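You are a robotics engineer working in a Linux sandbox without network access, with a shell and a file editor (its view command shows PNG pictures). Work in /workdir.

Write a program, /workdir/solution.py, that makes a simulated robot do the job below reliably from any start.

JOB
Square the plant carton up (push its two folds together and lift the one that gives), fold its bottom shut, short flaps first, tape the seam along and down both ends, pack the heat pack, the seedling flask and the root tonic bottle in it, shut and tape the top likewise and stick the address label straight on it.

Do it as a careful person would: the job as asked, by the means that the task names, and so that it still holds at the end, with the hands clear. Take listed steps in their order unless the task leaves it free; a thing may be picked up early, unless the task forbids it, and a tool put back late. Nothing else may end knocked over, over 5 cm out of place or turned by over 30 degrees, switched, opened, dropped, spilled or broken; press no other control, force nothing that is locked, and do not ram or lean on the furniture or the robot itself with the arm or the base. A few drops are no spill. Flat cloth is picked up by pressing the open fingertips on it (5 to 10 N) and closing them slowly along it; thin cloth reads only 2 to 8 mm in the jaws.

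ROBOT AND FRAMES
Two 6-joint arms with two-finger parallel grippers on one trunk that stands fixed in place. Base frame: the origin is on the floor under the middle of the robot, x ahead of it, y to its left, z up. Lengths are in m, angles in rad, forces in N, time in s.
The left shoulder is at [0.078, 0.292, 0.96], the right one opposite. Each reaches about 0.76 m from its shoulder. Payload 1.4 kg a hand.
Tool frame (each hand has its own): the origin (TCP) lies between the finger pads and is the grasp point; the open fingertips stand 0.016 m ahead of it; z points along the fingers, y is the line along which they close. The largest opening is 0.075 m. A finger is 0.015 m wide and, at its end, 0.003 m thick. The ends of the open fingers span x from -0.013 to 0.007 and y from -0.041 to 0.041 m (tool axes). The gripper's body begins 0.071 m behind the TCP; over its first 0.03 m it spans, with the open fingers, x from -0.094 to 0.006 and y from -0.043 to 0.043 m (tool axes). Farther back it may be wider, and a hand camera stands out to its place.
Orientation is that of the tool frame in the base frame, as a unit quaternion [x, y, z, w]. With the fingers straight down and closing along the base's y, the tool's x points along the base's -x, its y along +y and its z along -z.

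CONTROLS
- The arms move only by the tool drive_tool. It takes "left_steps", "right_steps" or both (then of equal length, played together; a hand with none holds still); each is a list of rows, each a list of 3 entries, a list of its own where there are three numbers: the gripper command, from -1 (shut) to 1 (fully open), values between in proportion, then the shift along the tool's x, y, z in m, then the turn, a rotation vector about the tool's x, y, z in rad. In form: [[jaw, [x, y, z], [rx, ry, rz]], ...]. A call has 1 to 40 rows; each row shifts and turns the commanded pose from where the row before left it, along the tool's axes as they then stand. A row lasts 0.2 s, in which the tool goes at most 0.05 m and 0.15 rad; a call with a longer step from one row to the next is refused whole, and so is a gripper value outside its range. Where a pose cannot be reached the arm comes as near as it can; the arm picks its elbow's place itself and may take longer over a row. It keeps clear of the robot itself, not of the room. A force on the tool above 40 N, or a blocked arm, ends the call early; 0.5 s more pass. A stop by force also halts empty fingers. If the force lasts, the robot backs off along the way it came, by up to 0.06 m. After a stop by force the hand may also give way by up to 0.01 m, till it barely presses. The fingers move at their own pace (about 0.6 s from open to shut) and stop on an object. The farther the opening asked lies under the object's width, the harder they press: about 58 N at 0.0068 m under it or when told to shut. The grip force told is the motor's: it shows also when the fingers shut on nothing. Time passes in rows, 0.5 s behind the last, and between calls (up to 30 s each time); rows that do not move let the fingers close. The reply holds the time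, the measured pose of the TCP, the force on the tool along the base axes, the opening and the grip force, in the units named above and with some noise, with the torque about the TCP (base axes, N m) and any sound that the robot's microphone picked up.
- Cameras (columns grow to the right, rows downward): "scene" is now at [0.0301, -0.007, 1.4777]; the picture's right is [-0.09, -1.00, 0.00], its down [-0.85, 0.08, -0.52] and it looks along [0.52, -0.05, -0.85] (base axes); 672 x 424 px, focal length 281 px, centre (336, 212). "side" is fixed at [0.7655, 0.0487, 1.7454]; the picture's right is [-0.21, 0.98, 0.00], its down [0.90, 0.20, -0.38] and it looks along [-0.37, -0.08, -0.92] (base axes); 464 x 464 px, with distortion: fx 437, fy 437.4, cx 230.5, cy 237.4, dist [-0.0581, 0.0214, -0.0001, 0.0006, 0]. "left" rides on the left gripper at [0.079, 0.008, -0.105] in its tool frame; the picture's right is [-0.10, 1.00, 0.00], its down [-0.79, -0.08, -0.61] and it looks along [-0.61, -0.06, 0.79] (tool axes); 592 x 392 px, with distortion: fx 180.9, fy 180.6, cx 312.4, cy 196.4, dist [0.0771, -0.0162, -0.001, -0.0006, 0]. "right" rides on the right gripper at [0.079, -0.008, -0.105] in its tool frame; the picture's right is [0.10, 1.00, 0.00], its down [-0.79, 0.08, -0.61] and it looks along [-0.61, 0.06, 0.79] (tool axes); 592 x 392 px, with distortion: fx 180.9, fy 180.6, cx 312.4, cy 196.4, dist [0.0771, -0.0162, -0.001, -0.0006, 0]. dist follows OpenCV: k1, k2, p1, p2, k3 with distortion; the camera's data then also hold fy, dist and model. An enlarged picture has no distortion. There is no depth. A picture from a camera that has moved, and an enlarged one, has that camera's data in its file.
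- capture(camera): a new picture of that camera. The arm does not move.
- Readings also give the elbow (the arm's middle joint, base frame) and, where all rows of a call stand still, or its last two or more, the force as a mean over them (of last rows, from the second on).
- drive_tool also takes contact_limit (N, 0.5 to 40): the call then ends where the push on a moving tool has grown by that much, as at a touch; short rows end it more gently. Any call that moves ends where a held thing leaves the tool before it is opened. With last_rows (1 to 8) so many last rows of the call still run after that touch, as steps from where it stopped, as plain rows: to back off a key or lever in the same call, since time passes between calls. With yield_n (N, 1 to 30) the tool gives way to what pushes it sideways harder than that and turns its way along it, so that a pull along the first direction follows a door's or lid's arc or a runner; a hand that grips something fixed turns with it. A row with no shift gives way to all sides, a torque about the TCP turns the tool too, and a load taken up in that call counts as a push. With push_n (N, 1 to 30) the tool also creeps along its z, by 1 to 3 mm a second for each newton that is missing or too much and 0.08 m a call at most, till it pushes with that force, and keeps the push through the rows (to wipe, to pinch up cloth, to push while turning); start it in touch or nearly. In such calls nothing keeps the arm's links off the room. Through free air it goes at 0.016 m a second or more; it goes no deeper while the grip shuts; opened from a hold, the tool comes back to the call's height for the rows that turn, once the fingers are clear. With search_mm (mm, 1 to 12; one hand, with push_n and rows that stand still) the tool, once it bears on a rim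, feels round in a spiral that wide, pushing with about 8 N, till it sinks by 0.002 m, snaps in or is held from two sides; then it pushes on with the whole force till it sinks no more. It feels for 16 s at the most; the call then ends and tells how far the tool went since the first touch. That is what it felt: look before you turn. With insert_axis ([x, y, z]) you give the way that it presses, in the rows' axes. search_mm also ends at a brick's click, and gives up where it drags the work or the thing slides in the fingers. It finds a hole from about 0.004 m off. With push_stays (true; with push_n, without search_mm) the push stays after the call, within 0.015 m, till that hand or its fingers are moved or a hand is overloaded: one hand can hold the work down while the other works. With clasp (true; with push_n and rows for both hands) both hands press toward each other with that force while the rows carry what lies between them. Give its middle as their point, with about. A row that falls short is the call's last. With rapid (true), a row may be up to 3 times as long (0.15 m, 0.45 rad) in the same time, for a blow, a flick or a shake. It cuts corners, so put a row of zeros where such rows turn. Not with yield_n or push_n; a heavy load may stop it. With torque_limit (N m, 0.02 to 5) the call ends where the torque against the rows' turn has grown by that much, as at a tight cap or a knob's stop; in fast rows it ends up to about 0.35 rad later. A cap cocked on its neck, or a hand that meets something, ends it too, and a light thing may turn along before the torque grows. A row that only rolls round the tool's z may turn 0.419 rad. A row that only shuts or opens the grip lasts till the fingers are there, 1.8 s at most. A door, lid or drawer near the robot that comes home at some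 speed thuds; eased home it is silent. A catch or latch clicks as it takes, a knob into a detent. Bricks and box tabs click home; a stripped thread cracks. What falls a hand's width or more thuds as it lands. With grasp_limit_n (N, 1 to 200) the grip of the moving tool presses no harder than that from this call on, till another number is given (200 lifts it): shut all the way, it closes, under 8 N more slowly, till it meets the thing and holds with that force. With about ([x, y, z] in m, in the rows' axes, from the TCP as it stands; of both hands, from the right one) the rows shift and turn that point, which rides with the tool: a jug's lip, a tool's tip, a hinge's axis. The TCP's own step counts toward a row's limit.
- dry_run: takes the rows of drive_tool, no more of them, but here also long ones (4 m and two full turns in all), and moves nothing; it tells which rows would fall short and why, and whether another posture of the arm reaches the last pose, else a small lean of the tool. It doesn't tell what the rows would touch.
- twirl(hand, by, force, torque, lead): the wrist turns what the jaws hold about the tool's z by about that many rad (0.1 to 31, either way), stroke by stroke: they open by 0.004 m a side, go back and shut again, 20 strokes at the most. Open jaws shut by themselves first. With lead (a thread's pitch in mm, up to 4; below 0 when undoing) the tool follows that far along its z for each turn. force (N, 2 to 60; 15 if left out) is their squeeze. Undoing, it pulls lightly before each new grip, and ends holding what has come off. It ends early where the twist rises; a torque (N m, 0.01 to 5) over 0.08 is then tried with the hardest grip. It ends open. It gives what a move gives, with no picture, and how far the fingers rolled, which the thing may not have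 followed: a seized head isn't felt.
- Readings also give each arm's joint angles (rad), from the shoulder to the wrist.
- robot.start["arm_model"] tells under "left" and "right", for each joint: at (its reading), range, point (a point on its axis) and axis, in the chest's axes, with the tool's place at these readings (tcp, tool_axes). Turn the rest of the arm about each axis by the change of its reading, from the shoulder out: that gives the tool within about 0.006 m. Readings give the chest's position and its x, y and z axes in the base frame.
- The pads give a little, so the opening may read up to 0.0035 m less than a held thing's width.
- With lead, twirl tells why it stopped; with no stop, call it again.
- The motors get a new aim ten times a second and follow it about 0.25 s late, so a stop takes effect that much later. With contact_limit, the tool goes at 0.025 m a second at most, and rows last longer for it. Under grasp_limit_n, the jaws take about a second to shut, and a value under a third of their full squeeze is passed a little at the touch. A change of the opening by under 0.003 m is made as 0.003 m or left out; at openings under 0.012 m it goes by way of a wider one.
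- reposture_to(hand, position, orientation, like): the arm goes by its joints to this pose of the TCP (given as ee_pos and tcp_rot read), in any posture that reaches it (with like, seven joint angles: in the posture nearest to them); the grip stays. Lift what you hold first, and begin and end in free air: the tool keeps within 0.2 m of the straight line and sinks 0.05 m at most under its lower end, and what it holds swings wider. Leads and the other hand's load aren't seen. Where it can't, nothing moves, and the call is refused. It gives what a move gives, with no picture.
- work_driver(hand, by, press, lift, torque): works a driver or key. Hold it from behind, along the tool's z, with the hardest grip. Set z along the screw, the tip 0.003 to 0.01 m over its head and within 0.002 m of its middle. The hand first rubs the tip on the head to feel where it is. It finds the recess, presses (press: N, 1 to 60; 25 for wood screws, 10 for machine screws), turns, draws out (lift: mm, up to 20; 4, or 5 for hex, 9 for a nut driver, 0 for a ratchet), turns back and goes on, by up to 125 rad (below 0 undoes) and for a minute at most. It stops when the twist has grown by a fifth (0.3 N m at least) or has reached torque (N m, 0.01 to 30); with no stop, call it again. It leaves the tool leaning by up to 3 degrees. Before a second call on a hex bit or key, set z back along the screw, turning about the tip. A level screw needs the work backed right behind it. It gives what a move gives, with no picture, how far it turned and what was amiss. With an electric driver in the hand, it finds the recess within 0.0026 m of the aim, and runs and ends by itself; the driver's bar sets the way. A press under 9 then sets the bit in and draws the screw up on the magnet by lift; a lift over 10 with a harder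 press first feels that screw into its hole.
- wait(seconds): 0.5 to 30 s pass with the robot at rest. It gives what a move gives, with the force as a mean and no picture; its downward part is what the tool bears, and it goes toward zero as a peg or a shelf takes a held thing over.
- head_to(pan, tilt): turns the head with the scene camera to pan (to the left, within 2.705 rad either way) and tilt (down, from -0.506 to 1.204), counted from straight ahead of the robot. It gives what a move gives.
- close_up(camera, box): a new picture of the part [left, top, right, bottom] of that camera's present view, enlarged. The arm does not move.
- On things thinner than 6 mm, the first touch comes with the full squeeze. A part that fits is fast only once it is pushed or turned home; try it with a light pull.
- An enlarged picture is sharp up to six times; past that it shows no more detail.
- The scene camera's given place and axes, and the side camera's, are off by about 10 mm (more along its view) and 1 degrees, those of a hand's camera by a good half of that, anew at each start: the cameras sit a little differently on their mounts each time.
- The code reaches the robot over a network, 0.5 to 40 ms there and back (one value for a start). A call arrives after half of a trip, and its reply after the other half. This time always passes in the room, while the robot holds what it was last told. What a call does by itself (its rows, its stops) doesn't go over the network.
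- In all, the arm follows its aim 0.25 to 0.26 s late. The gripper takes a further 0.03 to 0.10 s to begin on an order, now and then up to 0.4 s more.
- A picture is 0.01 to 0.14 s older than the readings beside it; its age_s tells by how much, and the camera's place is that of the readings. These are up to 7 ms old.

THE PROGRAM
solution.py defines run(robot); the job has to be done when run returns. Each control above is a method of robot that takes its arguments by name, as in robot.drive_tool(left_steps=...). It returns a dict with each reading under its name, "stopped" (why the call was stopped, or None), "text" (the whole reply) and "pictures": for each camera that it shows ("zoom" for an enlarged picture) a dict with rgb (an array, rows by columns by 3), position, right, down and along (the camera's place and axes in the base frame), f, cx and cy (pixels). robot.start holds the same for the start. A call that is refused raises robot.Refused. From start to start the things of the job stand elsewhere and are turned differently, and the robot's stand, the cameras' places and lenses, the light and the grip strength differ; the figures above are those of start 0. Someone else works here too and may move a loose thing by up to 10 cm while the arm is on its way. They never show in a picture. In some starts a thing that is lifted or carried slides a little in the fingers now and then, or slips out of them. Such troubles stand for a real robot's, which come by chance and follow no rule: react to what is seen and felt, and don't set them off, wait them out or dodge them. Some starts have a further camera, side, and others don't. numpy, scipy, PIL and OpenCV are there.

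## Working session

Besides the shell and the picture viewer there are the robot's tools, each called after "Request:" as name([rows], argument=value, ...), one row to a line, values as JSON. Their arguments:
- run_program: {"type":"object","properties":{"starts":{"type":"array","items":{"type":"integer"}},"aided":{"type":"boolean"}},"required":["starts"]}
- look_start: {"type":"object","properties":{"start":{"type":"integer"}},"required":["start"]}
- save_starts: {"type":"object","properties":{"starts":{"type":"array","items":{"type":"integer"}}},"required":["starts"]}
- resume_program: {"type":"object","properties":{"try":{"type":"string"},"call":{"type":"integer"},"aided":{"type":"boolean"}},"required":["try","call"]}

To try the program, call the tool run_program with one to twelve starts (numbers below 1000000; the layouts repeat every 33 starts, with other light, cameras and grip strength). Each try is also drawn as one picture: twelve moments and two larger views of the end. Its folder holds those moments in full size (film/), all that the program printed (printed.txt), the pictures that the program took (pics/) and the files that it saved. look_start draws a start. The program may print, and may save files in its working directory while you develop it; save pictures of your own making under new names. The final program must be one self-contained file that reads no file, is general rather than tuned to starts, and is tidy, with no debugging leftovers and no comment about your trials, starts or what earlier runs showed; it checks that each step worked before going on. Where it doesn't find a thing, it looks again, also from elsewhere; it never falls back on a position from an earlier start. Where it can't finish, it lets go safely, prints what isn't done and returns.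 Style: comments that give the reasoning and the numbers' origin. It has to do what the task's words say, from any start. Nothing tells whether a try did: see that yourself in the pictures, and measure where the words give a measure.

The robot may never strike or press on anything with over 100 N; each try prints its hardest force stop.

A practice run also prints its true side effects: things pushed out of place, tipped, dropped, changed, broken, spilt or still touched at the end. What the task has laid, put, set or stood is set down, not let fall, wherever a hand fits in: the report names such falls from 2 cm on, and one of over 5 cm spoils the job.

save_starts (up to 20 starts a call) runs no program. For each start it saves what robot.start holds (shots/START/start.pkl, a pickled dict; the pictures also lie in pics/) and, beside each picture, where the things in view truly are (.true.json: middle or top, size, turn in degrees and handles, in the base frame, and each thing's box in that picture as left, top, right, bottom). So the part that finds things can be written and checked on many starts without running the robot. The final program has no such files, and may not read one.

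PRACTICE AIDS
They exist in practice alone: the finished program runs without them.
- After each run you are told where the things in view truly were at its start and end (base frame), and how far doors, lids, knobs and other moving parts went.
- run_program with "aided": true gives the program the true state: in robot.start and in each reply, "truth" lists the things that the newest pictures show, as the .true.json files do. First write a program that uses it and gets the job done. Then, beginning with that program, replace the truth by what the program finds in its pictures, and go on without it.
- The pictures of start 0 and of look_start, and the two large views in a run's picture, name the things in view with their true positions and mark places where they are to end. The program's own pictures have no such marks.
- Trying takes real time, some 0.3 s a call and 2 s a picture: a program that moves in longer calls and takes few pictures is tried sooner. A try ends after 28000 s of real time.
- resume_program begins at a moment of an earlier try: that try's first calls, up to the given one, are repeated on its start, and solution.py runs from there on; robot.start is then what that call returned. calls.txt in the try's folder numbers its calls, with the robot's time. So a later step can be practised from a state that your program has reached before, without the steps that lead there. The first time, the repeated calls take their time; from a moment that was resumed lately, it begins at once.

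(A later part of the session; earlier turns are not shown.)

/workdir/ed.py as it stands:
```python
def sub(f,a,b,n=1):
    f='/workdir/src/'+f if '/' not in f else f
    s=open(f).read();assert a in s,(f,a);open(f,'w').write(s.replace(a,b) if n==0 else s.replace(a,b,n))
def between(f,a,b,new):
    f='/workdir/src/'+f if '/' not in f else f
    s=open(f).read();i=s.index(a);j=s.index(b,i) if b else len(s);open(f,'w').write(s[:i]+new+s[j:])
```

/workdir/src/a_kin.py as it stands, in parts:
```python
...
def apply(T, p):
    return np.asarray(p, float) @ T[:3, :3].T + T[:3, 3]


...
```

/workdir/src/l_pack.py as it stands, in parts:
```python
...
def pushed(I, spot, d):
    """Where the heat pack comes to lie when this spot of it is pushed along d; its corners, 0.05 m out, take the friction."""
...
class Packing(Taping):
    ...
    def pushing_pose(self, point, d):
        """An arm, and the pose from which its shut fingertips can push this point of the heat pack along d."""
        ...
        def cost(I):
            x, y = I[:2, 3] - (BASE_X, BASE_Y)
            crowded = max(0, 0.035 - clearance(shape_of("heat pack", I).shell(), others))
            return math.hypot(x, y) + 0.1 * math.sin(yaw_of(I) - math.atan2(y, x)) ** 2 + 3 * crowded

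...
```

```bash
cd /workdir && grep -v "^\[[0-9]*\] see \|^   I\|CKPT" runs/097_start42/log.txt | cut -c1-170 | head -70
```

```text
===== 2 square the carton up cpu 0
[209] flat [ 0.5009  0.0632 -0.1802] [0.5075 0.1457 0.05  ]
[209] slide flat [0, 0] 0.007163489946148016
[212] carton False [0.5034 0.062  0.7461] 2.0 [36524] fill 0.994 off 0.0025
[215] behind [array([-0.0028,  0.0016,  0.    ]), array([ 0.0007,  0.0018, -0.    ])]
[222] flat [0.5098 0.1413 0.0277] [0.5073 0.1463 0.05  ]
[225] carton False [0.5036 0.1413 0.7461] 2.0 [38155] fill 0.903 off 0.0081
[234] saw 0.01 0.00569697937864379 [ 0.0034  0.0007 -0.    ]
[235] saw 0.015 0.006271952845050725 [ 0.0088 -0.0049 -0.0001]
[236] saw 0.019 0.01476167202010852 [ 0.0116 -0.0029  0.0003]
[237] saw 0.022 0.01704248930070955 [ 0.0123 -0.0048  0.0003]
[239] pinned [-0.1057 -0.0183 -0.0009] [ 0.0121 -0.0045  0.0002]
   T  None None None {'Kb': -3.5, 'Kt': 0.0, 'bw': 177.9, 'Fb': -0.1, 'Ft': 0.0, 'Lb': 0.4, 'Lt': 0.0, 'lw': 2.1, 'Rb': -0.1}
Traceback (most recent call last):
  File "solution.py", line 2792, in run
    try: main(w)
         ~~~~^^^
  File "solution.py", line 2811, in main
    try: w.do(*steps[w.next][1:]);w.next+=1
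         ~~~~^^^^^^^^^^^^^^^^^^^^
  File "solution.py", line 2644, in do
    step()
    ~~~~^^
  File "solution.py", line 1915, in square_up
    self.pin_lower_layer(R)
    ~~~~~~~~~~~~~~~~~~~~^^^
  File "solution.py", line 1850, in pin_lower_layer
    seen = fit_flat(view, vec(*(C[:2, 3] + gave * X[:2]), yaw_of(C)), ~covered(view, self.hiding(), 0.015))
  File "solution.py", line 594, in fit_flat
    ok, found, normal = find_edges(view, image, apply(C, points), tangents @ C[:3, :3].T, inward @ C[:3, :3].T,
                        ~~~~~~~~~~^^^^^^^^^^^^^^^^^^^^^^^^^^^^^^^^^^^^^^^^^^^^^^^^^^^^^^^^^^^^^^^^^^^^^^^^^^^^^
  File "solution.py", line 498, in find_edges
    ok &= cv2.remap(usable, *np.moveaxis(grid, 2, 0), cv2.INTER_NEAREST).min(1) > 0
          ~~~~~~~~~^^^^^^^^^^^^^^^^^^^^^^^^^^^^^^^^^^^^^^^^^^^^^^^^^^^^^
cv2.error: OpenCV(4.12.0) :-1: error: (-5:Bad argument) in function 'remap'
> Overload resolution failed:
>  - src data type = bool is not supported
>  - Expected Ptr<cv::UMat> for argument 'src'
```

```bash
cd /workdir && wc -l src/*.py
```

```text
   145 src/a_kin.py
   242 src/b_rig.py
   212 src/c_see.py
   105 src/d_room.py
    97 src/dev.py
   173 src/e_cal.py
   157 src/f_carton.py
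   130 src/f_things.py
   124 src/g_job.py
   120 src/g_look.py
   182 src/h_hold.py
    97 src/h_i_turn.py
   241 src/h_square.py
   110 src/j_fold.py
   262 src/k_tape.py
   204 src/l_pack.py
    82 src/m_label.py
   118 src/x_job.py
  2801 total
```

```bash
cd /workdir && cat src/h_square.py
```

```text
# ------------------------------------------------------------ squaring it up

FLAT_ANGLE = rad(2)
ENTRY_X = 0.374         # from here on the left wrist clears the platform with the fingers as low as 33 degrees
OVERBEND = rad(137)     # as far as the walls go
TIP_MIDDLE = vec(0.002, 0, TIP)
OUTER_TIP = vec(0.002, -MAX_OPENING / 2, TIP)       # the tip of the right hand's right finger
UPPER_EDGE = vec(0.002, 0.003, TIP)                 # of the shut fingertips
LOWER_EDGE = vec(0.002, -0.003, TIP)
PIN = 18
SET_TIME = 6            # s that a crease is held bent, for it takes its set slowly
LEANS = np.radians((35, 27, 20, 12))                # the more the lifting finger leans, the less it needs friction


def rest_angle(bent):
    """Where the walls come to rest after they were bent this far."""
    return bent - rad(44) - rad(11) * math.cos(bent - rad(44))


def lifting_pose(C, angle, lean, pitch, off=0.0, x=-0.11):
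    """The right hand with its outer finger against the right fold, as the right wall stands at this angle.

    The fold rests on the pad at first, the tip just under it; later the tip bears on the wall's face.
    """
    s = min(1.0, angle / rad(50))
    reach = 0.148 + off - (0.005 * math.tan(lean)) * (1 - s) - 0.008 * s
    lean += s * (LEANS[0] - lean)
    point = (x, -0.035 - reach * math.cos(angle) - 0.003 * math.sin(angle), 0.002 + reach * math.sin(angle) * (1 - 0.2 * (1 - s)))
    return tip_pose(apply(C, point), C[:3, :3] @ rot(EY, -pitch + s * (pitch - 0.2)) @ rot(EX, lean) @ frame(-UP, EY), OUTER_TIP)


class Squaring(Turning):
    """The steps that turn the flat carton into a square tube."""

    def flat_goal(self, now):
        """Where the flat carton leaves room for both hands, with a free way there."""
        others = [t for name, t in self.things.items() if name not in ("carton", *ITEMS)]
        prints = [t.footprint() for name, t in self.things.items() if name in ("feeder", "gun")]
        far = max(self.table_edge + 0.395, corners(flat_pose(*now), FLAT_HALF)[:, 0].max())
        hand = hand_balls(MAX_OPENING)

        def gaps(place):
            return vec(*(Thing(flat_pose(*place), (*FLAT_HALF, 1.0)).gap(balls) for balls in prints))

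        need = np.minimum(gaps(now), 0.012)

        def cost(goal):
            way = np.array([gaps(now + s * (goal - now)) for s in (0.25, 0.5, 0.75, 1.0)])
            C = flat_pose(*goal)
            room = clearance(placed_balls(lifting_pose(C, 0.0, LEANS[-1], 0.6, 0.012), hand), others)
            return -(0.08 * abs(goal[2] - 0.05) + 0.05 * np.linalg.norm(goal[:2] - now[:2]) + 0.1 * abs(goal[1])
                     + 5 * max(0, ENTRY_X - (goal[0] - FLAT_HALF[0] * math.cos(goal[2])))
                     + 5 * max(0, corners(C, FLAT_HALF)[:, 0].max() - far) + 0.3 * max(0, goal[0] - 0.515)
                     + 5 * np.maximum(need - way.min(0), 0).sum() + 2 * max(0, 0.01 - room) + 0.3 * max(0, 0.035 - room))

        steps = [(0.02, 0, 0), (0, 0.02, 0), (0, 0, 0.1), (0, 0.02, 0.1), (0, 0.02, -0.1), (0.02, 0, 0.1), (0.02, 0, -0.1)]
        return max((climb(cost, (max(now[0], 0.505), now[1], yaw), steps, 4) for yaw in (0.05, now[2])), key=lambda r: r[1])[0]

    def slide_flat(self, goal):
        """Both hands press their shut fingertips on the flat carton and draw it along."""
        now, arms = self.carton.as_flat(), self.rig.arms
        way = [now] + line(now, flat_pose(*goal), 0.012, 0.05)
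        spots = ([vec(-0.07, 0.135, FLAT_TOP - 0.003)], [vec(-0.07, y, FLAT_TOP) for y in (-0.025, -0.08)])
        options = {arm: [[tip_pose(apply(C, spot), rot(UP, -heading * SIDE[arm.hand]) @ rot(EY, -lean) @ frame(-UP, EY)) for C in way]
                         for lean in (0.4, 0.55, 0.7) for heading in (0.55, 0.8, 0.3) for spot in own] for arm, own in zip(arms, spots)}
        *chosen, room = self.best_ways({arm: [[shifted(path[0], 0.06 * UP), path[0], path[-1]] for path in paths] for arm, paths in options.items()},
                                       [lying(C, 0.0) for C in (now, now, way[-1])], dict.fromkeys(arms, 0.0), 0.008)
        note("slide flat", chosen, room)
        holds = {arm: options[arm][i] for arm, i in zip(arms, chosen)}
        for arm, path in holds.items():
            arm.jaw, arm.push_at = SHUT, TIP_MIDDLE
            self.travel(arm, shifted(path[0], 0.06 * UP))
        self.check_carton()
        self.rig.move_both(*(path[0] for path in holds.values()), step=0.02)
        self.rig.move_both(*(arm.aim for arm in arms), pushes=(-7 * UP, -7 * UP))
        drags = [2 * unit((path[-1] - path[0])[:3, 3]) - 7 * UP for path in holds.values()]
        self.rig.play({arm: path[1:] for arm, path in holds.items()}, {arm: [drag] * (len(way) - 1) for arm, drag in zip(arms, drags)})
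        behind = [np.clip((arm.aim - arm.read())[:3, 3], -0.015, 0.015) * (1, 1, 0) for arm in arms]
        note("behind", behind)
        self.rig.move_both(*(shifted(arm.aim, d) for arm, d in zip(arms, behind)), step=0.005, pushes=drags)
        self.rig.move_both(*(path[-1] for path in holds.values()))
        self.rig.move_both(*(shifted(arm.aim, 0.06 * UP) for arm in arms))
        self.set_carton(lying(way[-1], FLAT_ANGLE))

    def lay_flat_carton(self):
        for slides_left in (3, 2, 1, 0):
            self.park()
            now = see_flat(self.eyes)[0]
            if now is None:
                raise Failed("the flat carton is not to be seen")
            self.set_carton(lying(flat_pose(*now), FLAT_ANGLE))
            goal = self.flat_goal(now)
            note("flat", now, goal)
            if not slides_left or np.all(np.abs(goal - now) < (0.006, 0.015, 0.08)):
                return
            self.slide_flat(goal)

    def opening_holds(self, C):
        """The left hand's axes, as low as may be, and the right hand's lean and pitch, all with room to work."""
        left, right = self.rig.arms
        lifts = [(lean, pitch) for lean in LEANS for pitch in (0.2, 0.4, 0.6)]
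        rooms = [self.gap(right, lifting_pose(C, 0.0, *lift, 0.012), ("table", "carton", "arm"), MAX_OPENING) for lift in lifts]
        lifts = [lift for lift, room in zip(lifts, rooms) if room >= min(max(rooms), 0.008)]
        for pitch in np.radians(np.arange(32, 60, 2)):
            for heading in (-0.2, -0.1, 0.0, 0.1, 0.2):
                R = rot(UP, heading) @ rot(EY, pitch) @ frame(EX, UP)
                T = tip_pose(apply(C, (-FLAT_HALF[0] - 0.006, 0, 0.005)), R, UPPER_EDGE)
                if self.gap(left, T, ("table", "carton", "arm"), 0.0) > 0.008:
                    beside = self.balls(left, shifted(T, 0.02 * C[:3, 0]), 0.0)
                    for lift in lifts:
                        if all(balls_gap(self.balls(right, lifting_pose(C, rad(a), *lift), MAX_OPENING), beside) > 0.002
                               for a in (0, 15, 30, 50, 90, 135)):
                            return R, lift
        raise Failed("the hands find no room at the flat carton")

    def pin_lower_layer(self, R):
        """Work the left fingertips in between the two layers and press the lower one on the table.

        Without that the stiff creases keep the carton flat, and it would rise as one with the lifted fold.
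        """
        left, right = self.rig.arms
        C = self.carton.as_flat()
        X, Y = C[:3, 0], C[:3, 1]
        left.jaw, right.jaw = SHUT, OPEN
        left.push_at, right.push_at = UPPER_EDGE, TIP_MIDDLE

        def tips(depth, z, y=0.0):
            return tip_pose(apply(C, (depth - FLAT_HALF[0], y, z)), R, UPPER_EDGE)

        steady = max((tip_pose(apply(C, (0.0, -0.02, FLAT_TOP)), rot(UP, heading) @ rot(EY, -lean) @ frame(-UP, EY))
                      for heading in (1.3, 1.1, 0.9) for lean in (0.55, 0.7)),
                     key=lambda T: min(right.margin(shifted(T, 0.05 * UP)), 0.15))
        self.travel(left, tips(-0.006, 0.05))
        self.travel(right, shifted(steady, 0.05 * UP))
        self.check_carton()
        right.move(steady, step=0.02)
        right.move(steady, push=-17 * UP - 6 * X)
        before = right.read()[:3, 3]
        left.move(tips(-0.006, 0.012), step=0.015)
        left.settle(0.0007)
        left.move(tips(-0.006, 0.0055), step=0.003)
        left.settle(0.0007)
        left.move(tips(0.005, 0.008), step=0.002, push=3 * X)
        gave = 0.0
        for k, depth in enumerate((0.010, 0.015, 0.019, 0.022, 0.024, 0.026, 0.028, 0.03)):     # sawing eases the friction
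            y = 0.02 * (-1) ** k
            left.move(tips(depth + gave, 0.011, y), step=0.008, push=5 * X + UP + 2 * np.sign(y) * Y)
            gave = (right.read()[:3, 3] - before) @ X
            reached = apply(inv(C) @ left.read(), UPPER_EDGE)[0] + FLAT_HALF[0] - gave
            note("saw", depth, reached, right.read()[:3, 3] - before)
            if reached > 0.016:
                break
        left.move(tips(depth + gave, 0.0085, -0.3 * y), step=0.008, push=4 * X)
        left.push_at = LOWER_EDGE
        left.move(left.read(), push=-PIN * UP + X)
        note("pinned", apply(inv(C) @ left.read(), left.push_at), right.read()[:3, 3] - before)
        right.move(right.aim)
        right.move_by(0.05 * UP)
        self.park(right)
        view = self.eyes.close(corners(C, FLAT_HALF), margin=0.1)
        seen = fit_flat(view, vec(*(C[:2, 3] + gave * X[:2]), yaw_of(C)), ~covered(view, self.hiding(), 0.015))
        note("flat now", vec(*C[:2, 3], yaw_of(C)), seen)
        if DEBUG: DEBUG("pinned")
        self.set_carton(lying(flat_pose(*seen), FLAT_ANGLE))

    def lift_fold(self, C, lift):
        right = self.rig.right
        right.push_at = OUTER_TIP
        beside = lifting_pose(C, 0.0, *lift, 0.01)
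        self.travel(right, shifted(beside, 0.09 * UP))
        right.move(shifted(beside, 0.01 * UP))
        right.settle()
        right.move(beside, step=0.004)
        right.move(lifting_pose(C, 0.0, *lift), step=0.003, push=6 * C[:3, 1])

    def bend_walls(self, C, lift, start, end):
        """Turn the right wall from start to end, follow it back as it springs, and take both hands off."""
        (left, right), Y = self.rig.arms, C[:3, 1]
        angles = np.linspace(start, end, math.ceil((end - start) / rad(3)) + 1)[1:]
        # The creases yield at about 3 N across the wall; a squeeze keeps the fold from slipping off the pad.
        self.rig.play({right: [lifting_pose(C, a, *lift) for a in angles]},
                      {right: [3 * (UP * math.cos(a) + Y * math.sin(a)) + 6 * Y * max(0, math.cos(a)) ** 4 for a in angles]})
        self.rig.call("wait", seconds=SET_TIME)
        if DEBUG: DEBUG("bent")
        rest = rest_angle(end)
        right.move(*(lifting_pose(C, a, *lift) for a in np.linspace(end, rest + rad(5), 11)))
        right.move(shifted(right.aim, -0.04 * Y), shifted(right.aim, -0.06 * Y + 0.05 * UP), step=0.015)
        left.move(left.aim)
        out = -FLAT_HALF[0] - 0.008 - apply(inv(C) @ left.aim, LOWER_EDGE)[0]
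        left.move(shifted(left.aim, 0.012 * UP), shifted(left.aim, 0.03 * UP + out * C[:3, 0]), step=0.015)
        self.set_carton(lying(C, rest))

    def plan_overbend(self, carton):
        """The room counts that for the next step too, as the square tube can hardly be slid by a flap."""
        (left, right), C, angles = self.rig.arms, carton.as_flat(), np.linspace(carton.angle, OVERBEND, 4)
        pins = [tip_pose(apply(C, (x, y, BOARD)), rot(UP, heading) @ rot(EY, pitch) @ frame(EX, UP), LOWER_EDGE)
                for x in (-0.10, -0.11) for y in (0.07, 0.09, 0.11) for pitch in np.radians((34, 42, 50)) for heading in (0, -0.3, 0.3)]
        lifts = [(lean, pitch, 0.0, x) for x in (-0.01, -0.04, -0.08) for lean in LEANS[:2] for pitch in (0.2, 0.5)]
        i, k, room = self.best_ways({left: [[T] * 4 for T in pins], right: [[lifting_pose(C, a, *lift) for a in angles] for lift in lifts]},
                                    [lying(C, a) for a in angles], {left: 0.0, right: MAX_OPENING}, 0.012)
        note("overbend", carton.T[:2, 3], i, k, room)
        if room > 0.002:        # it cannot exceed the board's thickness
            room = self.plan_turn(0, self.spot(FOLDING_SPOT), lying(C, math.pi / 2))[0]
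        return room, pins[i], lifts[k]

    def overbend(self):
        """Pin the floor of the half-open tube and bend the walls on past square, as far as they spring back."""
        _, pin, lift = self.with_room(self.plan_overbend)
        (left, right), C, angle = self.rig.arms, self.carton.as_flat(), self.carton.angle
        X, Y = C[:3, 0], C[:3, 1]
        left.jaw, right.jaw, left.push_at, right.push_at = SHUT, OPEN, LOWER_EDGE, OUTER_TIP
        beside = shifted(lifting_pose(C, angle, *lift), -0.02 * Y)
        self.travel(right, shifted(beside, 0.04 * UP - 0.02 * Y))
        self.travel(left, shifted(pin, 0.035 * UP - 0.04 * X))
        left.move(shifted(pin, 0.014 * UP - 0.03 * X), shifted(pin, 0.014 * UP), pin, step=0.015)
        left.move(left.aim, push=-14 * UP)
        right.move(beside, step=0.015)
        self.bend_walls(C, lift, angle, OVERBEND)

    def square_up(self):
        for _ in range(5):
            if self.carton.angle > rad(25):
                break
            self.lay_flat_carton()
            R, lift = self.opening_holds(self.carton.as_flat())
            self.pin_lower_layer(R)
            self.lift_fold(self.carton.as_flat(), lift)
            self.bend_walls(self.carton.as_flat(), lift, 0.0, rad(97))
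            self.park(self.rig.right, self.rig.left)
            self.see_carton(shear=True)
        else:
            raise Failed("the carton does not open")
        for _ in range(5):
            self.overbend()
            self.park(self.rig.right, self.rig.left)
            self.see_carton(shear=True)
            if self.carton.angle > rad(86):
                return
        raise Failed("the carton does not stay square")
```

```bash
cd /workdir && cat src/l_pack.py; grep -n "def fit_flat" -A32 src/*.py | cut -d- -f3- | head -60; grep -n "def find_edges" -A40 src/c_see.py
```

```text
# -------------------------------------------------------------------- packing
# Hand and camera together are 0.2 m long, and the carton 0.22 m. To reach its floor with the heat pack, the hand
# goes in lengthwise. Flask and bottle are tall enough for the camera to stay outside, over a long flap; they stand
# at mid-length, where the short flaps pass them by as they are creased.

ITEM_GRIP = 12          # N
PACKING_HEADING = rad(-37)      # of the carton's length: straight away from the left shoulder


def item_grip(name, slope, back, depth):
    """In the item's frame: the fingertips this far back from its middle and under its top."""
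    return tip_pose(vec(-back, 0, HALF[name][2] - depth), pointing(0, rad(slope), math.pi), TIP_MIDDLE)


def width_at(name, grip):
    """The item's width in this grip: the bottle is narrower at its cap."""
    return 0.023 if name == "bottle" and grip is PACKING[name][0] else 2 * HALF[name][1]


def pushed(I, spot, d):
    """Where the heat pack comes to lie when this spot of it is pushed along d; its corners, 0.05 m out, take the friction."""
    for _ in range(8):
        lever = np.cross(UP, I[:3, :3] @ spot)
        turn = lever @ d / 8 / (0.05 ** 2 + lever @ lever)
        I = pose(I[:3, 3] + d / 8 - turn * lever, rot(UP, turn) @ I[:3, :3])
    return I


# For each item: the grip, and the item's place in a frame on the carton's floor.
PACKING = {"heat pack": (item_grip("heat pack", 72, 0.02, 0.015), pose((0.058, -0.02, 0.018), rot(EX, rad(-8)))),
           "flask": (item_grip("flask", 93, 0, 0.016), pose((-0.002, 0.038, 0.040), rot(UP, rad(-90)))),
           "bottle": (item_grip("bottle", 90, 0, 0.013), pose((-0.011, -0.04, 0.043), rot(UP, rad(90))))}


class Packing(Taping):
    """The left hand puts the items in from above; those that stand too far off for that are fetched nearer first."""

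    def floor(self):
        return shifted(level_frame(self.carton, 1), (TABLE + BOARD - self.carton.T[2, 3]) * UP)

    def room_at(self, arm, T, opening=MAX_OPENING):
        """The room at T and on the way up from it. The fingers alone may come close to the table."""
        if arm.margin(T) < 0.04:
            return -1.0
        body = self.balls(arm, T, opening)[len(self.held[arm.hand]) + FINGER_BALLS:]
        return min((body[:, 2] - body[:, 3]).min() - TABLE,
                   *(self.gap(arm, P, ("table", "arm"), opening) for P in (T, self.above(arm, T, 0.03), self.above(arm, T, 0.06))))

    def above(self, arm, T, height):
        return lean_in(arm, shifted(T, height * UP))

    def plan_take(self, name, grips, skews=(0,)):
        """The room, the tool's pose and the grip for taking this item; of equal ones, the first grip."""
        arm, I, best = self.rig.left, self.things[name].T, (-1.0, None, None)
        turns = np.arange(0, 360, 12) if self.things[name].is_round else np.add.outer(skews, (0, 180)).ravel()
        for grip in grips:
            for turn in np.radians(turns):
                T = I @ pose(R=rot(UP, turn)) @ grip
                P = lean_in(arm, T)
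                tilt = apart(P, T)[1]
                if tilt < rad(7):
                    best = max(best, (min(self.room_at(arm, P), 0.008) + 0.001 * min(arm.margin(P), 0.5) - 0.01 * tilt, P, grip), key=lambda b: b[0])
            if best[0] > 0.008:
                break
        return best

    def take(self, name, T, grip):
        arm, held = self.rig.left, inv(self.places[name]) @ T
        arm.jaw, arm.push_at = OPEN, TIP_MIDDLE
        T = self.reach_for(name, arm, lambda: (self.above(arm, self.places[name] @ held, 0.08), self.places[name] @ held))
        arm.move(self.above(arm, T, 0.03))
        arm.settle(0.002)
        arm.move(T, step=0.012)
        arm.settle()
        self.pick_up(arm, name, grip, width_at(name, grip), ITEM_GRIP)
        self.held["left"] = placed_balls(inv(grip), shape_of(name, pose()).shell())
        arm.move(self.above(arm, T, 0.03), self.above(arm, T, 0.06), step=0.015)

    def set_down(self, name, I, grip, height):
        """Lower the item from this height to its place I, let go of it with little play, and rise again."""
        arm = self.rig.left
        way = [lean_in(arm, shifted(I @ grip, h * UP), I[:3, 3] + h * UP) for h in np.linspace(height, 0, 7)]
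        self.travel(arm, way[0])
        arm.move(way[1])
        arm.settle(0.002)
        if DEBUG: DEBUG("over")
        arm.move(*way[2:], step=0.012)
        arm.settle(0.002, 2)
        arm.move_by(-0.002 * UP)
        if DEBUG: DEBUG("in")
        if arm.opening() < 0.01:
            raise Mishap("the %s has slipped from the jaws" % name)
        arm.load = None
        arm.grip(jaw_for(arm.opening() + 0.011))
        self.held["left"] = np.zeros((0, 4))
        arm.move(*way[-2::-1], step=0.02)
        self.put(name, flat_pose(*I[:2, 3], yaw_of(I), FRAME_Z[name]))

    def plan_fetch(self, name):
        grips = [item_grip(name, slope, back, depth) for slope in (70, 60, 50, 42, 35, 28) for back, depth in
                 (((0, 0.03), (0, 0.042)) if self.things[name].is_round else ((0.02, 0.016), (0, 0.016), (-0.02, 0.016)))]
        return self.plan_take(name, grips, (0, -12, 12))

    def free_spot(self, name, grip, stored):
        """A spot far to the left, where this grip can set the item down, and the packing grip can take it and those stored."""
        arm, best = self.rig.left, (-1.0, None)
        others = [t for other, t in self.things.items() if other != name]
        hands = [self.balls(arm, self.plan_take(other, [PACKING[other][0]])[1], MAX_OPENING) for other in stored]
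        middles = [np.array([(*t.T[:3, 3], t.half[1] + 0.005)]) for t in others if t.is_round]
        for y in self.bench_edge - np.arange(0.035, 0.2, 0.02):
            for x in np.arange(self.table_edge + 0.04, 0.6, 0.02):
                I = pose((x, y, FRAME_Z[name]), rot(UP, math.atan2(y - BASE_Y, x - BASE_X)))
                item, worth = shape_of(name, I), 0.1 * y - 0.02 * abs(x - (0.55 if name == "heat pack" else 0.3))
                room = min(0.015, arm.margin(I @ PACKING[name][0]) / 8 + 0.005, arm.margin(I @ grip) / 8)
                if room + worth > best[0]:
                    room = min(room, clearance(item.shell(), others) - 0.005, *map(item.gap, hands + middles),
                               *(self.gap(arm, lean_in(arm, I @ g), ("table", "arm", name), MAX_OPENING) for g in (grip, PACKING[name][0])))
                    best = max(best, (room + worth, I, room), key=lambda b: b[0])
        note("spot", name, best[1][:2, 3], best[2])
        return best[1]

    def pushing_pose(self, point, d):
        """An arm, and the pose from which its shut fingertips can push this point of the heat pack along d."""
        item, fingers = self.things["heat pack"], hand_balls(0.0)
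        for arm in self.rig.arms:
            bearing = math.atan2(point[1] - SIDE[arm.hand] * BASE_Y, point[0] - BASE_X)
            for slope, roll in ((s, r) for s in (60, 50, 42, 36, 31, 27) for r in (180, 135, -135, 105, -105)):
                T = tip_pose(vec(*point[:2], TABLE + 0.008), pointing(bearing, rad(slope), rad(roll)))
                back = next((b for b in np.arange(0.01, 0.06, 0.004) if item.gap(placed_balls(shifted(T, -b * unit(d)), fingers)) > 0.005), 1.0)
                T, stroke = shifted(T, -back * unit(d)), d + 0.008 * unit(d)
                way = [shifted(T, s) for s in (0.03 * UP, *np.linspace(0 * d, stroke, 4))]
                skips = [("arm", "heat pack")] * 2 + [("arm", "heat pack", "carton")] * 3      # the flat carton is pushed along
                if min(map(arm.margin, way)) > 0.06 and min(self.gap(arm, P, skip, 0.0) for P, skip in zip(way, skips)) > 0.004:
                    return arm, T, stroke
        return None

    def nudge_heat_pack(self):
        """Where it lies too far off and crosswise for the jaws, push it nearer and round. Returns whether there was a way."""
        I, (a, b, _) = self.places["heat pack"], HALF["heat pack"]
        others = [t for name, t in self.things.items() if name not in ("heat pack", "carton")]

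        def cost(I):
            x, y = I[:2, 3] - (BASE_X, BASE_Y)
            crowded = max(0, 0.035 - clearance(shape_of("heat pack", I).shell(), others))
            return math.hypot(x, y) + 0.1 * math.sin(yaw_of(I) - math.atan2(y, x)) ** 2 + 3 * crowded

        spots = [(vec(u, s * b, 0), -s * EY) for s in (-1, 1) for u in (-0.026, -0.013, 0, 0.013, 0.026)]
        spots += [(vec(s * a, u, 0), -s * EX) for s in (-1, 1) for u in (-0.016, 0, 0.016)]
        strokes = [(spot, length * I[:3, :3] @ rot(UP, rad(slant)) @ inward)
                   for spot, inward in spots for slant in (-35, 0, 35) for length in (0.03, 0.05, 0.07)]
        for spot, d in sorted(strokes, key=lambda stroke: cost(pushed(I, *stroke))):
            if cost(pushed(I, spot, d)) > cost(I) - 0.005:
                return False
            if plan := self.pushing_pose(apply(I, spot), d):
                break
        else:
            return False
        arm, T, stroke = plan
        note("nudge", arm.hand, I[:2, 3], math.degrees(yaw_of(I)), spot, d, cost(I), cost(pushed(I, spot, d)), math.degrees(yaw_of(pushed(I, spot, d))))
        arm.jaw, arm.push_at, held = SHUT, TIP_MIDDLE, inv(I) @ T
        T = self.reach_for("heat pack", arm, lambda: (self.above(arm, self.places["heat pack"] @ held, 0.07), self.places["heat pack"] @ held))
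        arm.move(shifted(T, 0.025 * UP))
        arm.settle(0.002)
        arm.move(T, step=0.008)
        arm.settle(0.002, 2)
        if DEBUG: DEBUG("nudge")
        arm.move_by(stroke, step=0.006, push=0.5 * unit(d))
        if DEBUG: DEBUG("nudged")
        self.put("heat pack", pushed(self.places["heat pack"], spot, d))
        arm.move(self.above(arm, shifted(arm.aim, -0.006 * unit(d)), 0.04), step=0.012)
        return True

    def in_the_way(self, edge):
        """The items that do not stand to the left of edge, or not where the packing grip can take them."""
        return [name for name in ITEMS if name in self.places and
                (self.things[name].rim()[:, 1].min() < edge or self.plan_take(name, [PACKING[name][0]])[0] < 0.004)]

    def clear_table(self, edge):
        for _ in range(16):
            plans = {name: self.plan_fetch(name) for name in self.in_the_way(edge)}
            stored = [name for name in ITEMS if name in self.places and name not in plans]
            if not plans:
                return True
            name = max(plans, key=lambda name: round(plans[name][0], 3) + 0.001 * self.places[name][1, 3])
            room, T, grip = plans[name]
            note("fetch", name, room)
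            if room > 0.002:
                I = self.free_spot(name, grip, stored)
                self.take(name, T, grip)
                self.set_down(name, I, grip, 0.06)
            elif not ("heat pack" in plans and self.nudge_heat_pack()):
                break
            self.look_round()
        return False

    def pack(self, name):
        grip, place = PACKING[name]
        self.bring_carton(PACKING_SPOT, PACKING_HEADING, 0.025, rad(10))
        self.clear_table(0.0)
        self.take(name, self.plan_take(name, [grip])[1], grip)
        self.set_down(name, self.floor() @ place, grip, 0.21)
        self.lifted(name)
src/c_see.py:201:def fit_flat(view, guess, usable=None):
    """x, y and turn of the flat carton from its edges."""
    points, tangents, inward = flat_edges()
    image, x = blur(warmth(view.rgb), 0.8), np.zeros(3)
    for reach in (14, 7, 3):
        C = flat_pose(*(guess + x))
        ok, found, normal = find_edges(view, image, apply(C, points), tangents @ C[:3, :3].T, inward @ C[:3, :3].T,
                                       reach, 8, usable)
        x = robust_fit(lambda x: np.sum((view.project(apply(flat_pose(*(guess + x)), points)) - found) * normal, 1)[ok],
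                       x, (0.05, 0.05, 0.3), scale=reach / 4)
    return guess + x

88:def find_edges(view, image, points, tangents, inward, reach, least, usable=None):
89-    """For each model point, the nearest strong step of the image across its edge, rising inward.
90-
91-    Returns which points found one, where (pixels), and the edge's normal in the picture.
92-    """
93-    uv = view.project(points)
94-    t = view.project(points + 1e-3 * tangents) - uv
95-    t /= np.maximum(np.linalg.norm(t, axis=1, keepdims=True), 1e-9)
96-    normal = np.column_stack([-t[:, 1], t[:, 0]])
97-    normal *= np.where(np.sum((view.project(points + 1e-3 * inward) - uv) * normal, 1) < 0, -1, 1)[:, None]
98-    s = np.arange(-reach - 1.5, reach + 1.51, 0.5)
99-    grid = (uv[:, None] + s[None, :, None] * normal[:, None]).astype(np.float32)
100-    profile = sum(cv2.remap(image, *np.moveaxis(grid + k * t[:, None].astype(np.float32), 2, 0), cv2.INTER_LINEAR)
101-                  for k in (-1, 0, 1)) / 3
102-    rise = profile[:, 4:] - profile[:, :-4]
103-    s = s[2:-2]
104-    best = np.argmax((rise * (1 - 0.5 * (s / (reach + 0.5)) ** 2))[:, 1:-1], 1) + 1
105-    rows = np.arange(len(uv))
106-    a, b, c = rise[rows, best - 1], rise[rows, best], rise[rows, best + 1]
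107-    peak = s[best] + 0.25 * np.clip((a - c) / np.minimum(a - 2 * b + c, -1e-6), -1, 1)
108-    found = uv + peak[:, None] * normal
109-    ok = (b > least) & np.all((grid[:, [0, -1]] > 1) & (grid[:, [0, -1]] < view.size - 2), (1, 2))
110-    if usable is not None:
111-        ok &= cv2.remap(usable, *np.moveaxis(grid, 2, 0), cv2.INTER_NEAREST).min(1) > 0
112-    return ok, found, normal
113-
114-
115-def robust_fit(residual, x, sigma, rounds=3, scale=0.7):
116-    """Gauss-Newton on residual(x) in pixels with Cauchy weights; sigma is each unknown's spread about 0."""
117-    x, sigma = np.array(x, float), np.asarray(sigma, float)
118-    for _ in range(rounds):
119-        r = residual(x)
120-        J = np.column_stack([(residual(x + e) - r) / 1e-5 for e in np.eye(len(x)) * 1e-5])
121-        for _ in range(4):
122-            w = 1 / (1 + (r / scale) ** 2) / scale ** 2
123-            step = -np.linalg.solve(J.T @ (J * w[:, None]) + np.diag(sigma ** -2), J.T @ (w * r) + x / sigma ** 2)
124-            x, r = x + step, r + J @ step
125-    return x
126-
127-
128-def nudged(T, x):
```

```bash
cd /workdir && python3 - <<'E'
from ed import *
sub('src/c_see.py',"ok &= cv2.remap(usable, *np","ok &= cv2.remap(usable.astype(np.uint8), *np")
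sub('src/l_pack.py',"for u in (-0.026, -0.013, 0, 0.013, 0.026)]","for u in (-0.034, -0.024, -0.012, 0, 0.012, 0.024, 0.034)]")
sub('src/l_pack.py',"""        for spot, d in sorted(strokes, key=lambda stroke: cost(pushed(I, *stroke))):
            if cost(pushed(I, spot, d)) > cost(I) - 0.005:
                return False
            if plan := self.pushing_pose(apply(I, spot), d):
""","""        gains = [cost(I) - cost(pushed(I, *stroke)) for stroke in strokes]
        # Near a corner the fingertips often slip off, so such a stroke counts half.
        ranked = sorted(zip(gains, strokes), key=lambda s: -s[0] * (0.5 if np.linalg.norm(s[1][0]) > math.hypot(0.03, b) else 1))
        for gain, (spot, d) in ranked:
            if gain > 0.005 and (plan := self.pushing_pose(apply(I, spot), d)):
""")
E
grep -n "heat pack" src/f_things.py src/d_room.py | head; time ./mj -s2 -knudge 9 28 32
```

```text
src/f_things.py:7:HALF = {"heat pack": (0.045, 0.025, 0.011), "flask": (0.0265, 0.0265, 0.0395), "bottle": (0.019, 0.019, 0.041),
src/f_things.py:9:ITEMS = ("flask", "bottle", "heat pack")
src/f_things.py:20:PARTS = {"heat pack": [("orange", Thing(pose(), HALF["heat pack"]), True)],
src/f_things.py:26:YAWS = {"heat pack": np.arange(0, 180, 7.5), "flask": [0], "bottle": [0], "gun": np.arange(-75, 76, 3), "label": np.arange(-75, 76, 5)}
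9 (4s)   lay the tape gun ready: take_gun left gun -0.027 
   make room: nudge_heat_pack left heat pack -0.011 nudge left [0.669 0.316] 94.0 [ 0.024 -0.025  0.   ] [-0.07  -0.005  0.   ] 0.76 0.623 124.95
28 (7s)   lay the tape gun ready: take_gun left gun -0.027 
   make room: nudge_heat_pack left heat pack -0.011 nudge left [0.716 0.251] 86.0 [ 0.024 -0.025  0.   ] [-0.06  -0.036  0.   ] 0.781 0.701 93.677 | nudge left [0.659 0.212] 93.677 [ 0.024 -0.025  0.   ] [-0.07  -0.004  0.   ] 0.701 0.605 124.627
32 (6s)   lay the tape gun ready: take_gun left gun -0.028 
   make room: nudge_heat_pack left heat pack -0.009 nudge left [ 0.694 -0.018] 107.0 [ 0.034 -0.025  0.   ] [-0.067 -0.02   0.   ] 0.765 0.685 143.275
real	0m11.791s
user	0m18.223s
sys	0m0.705s
```

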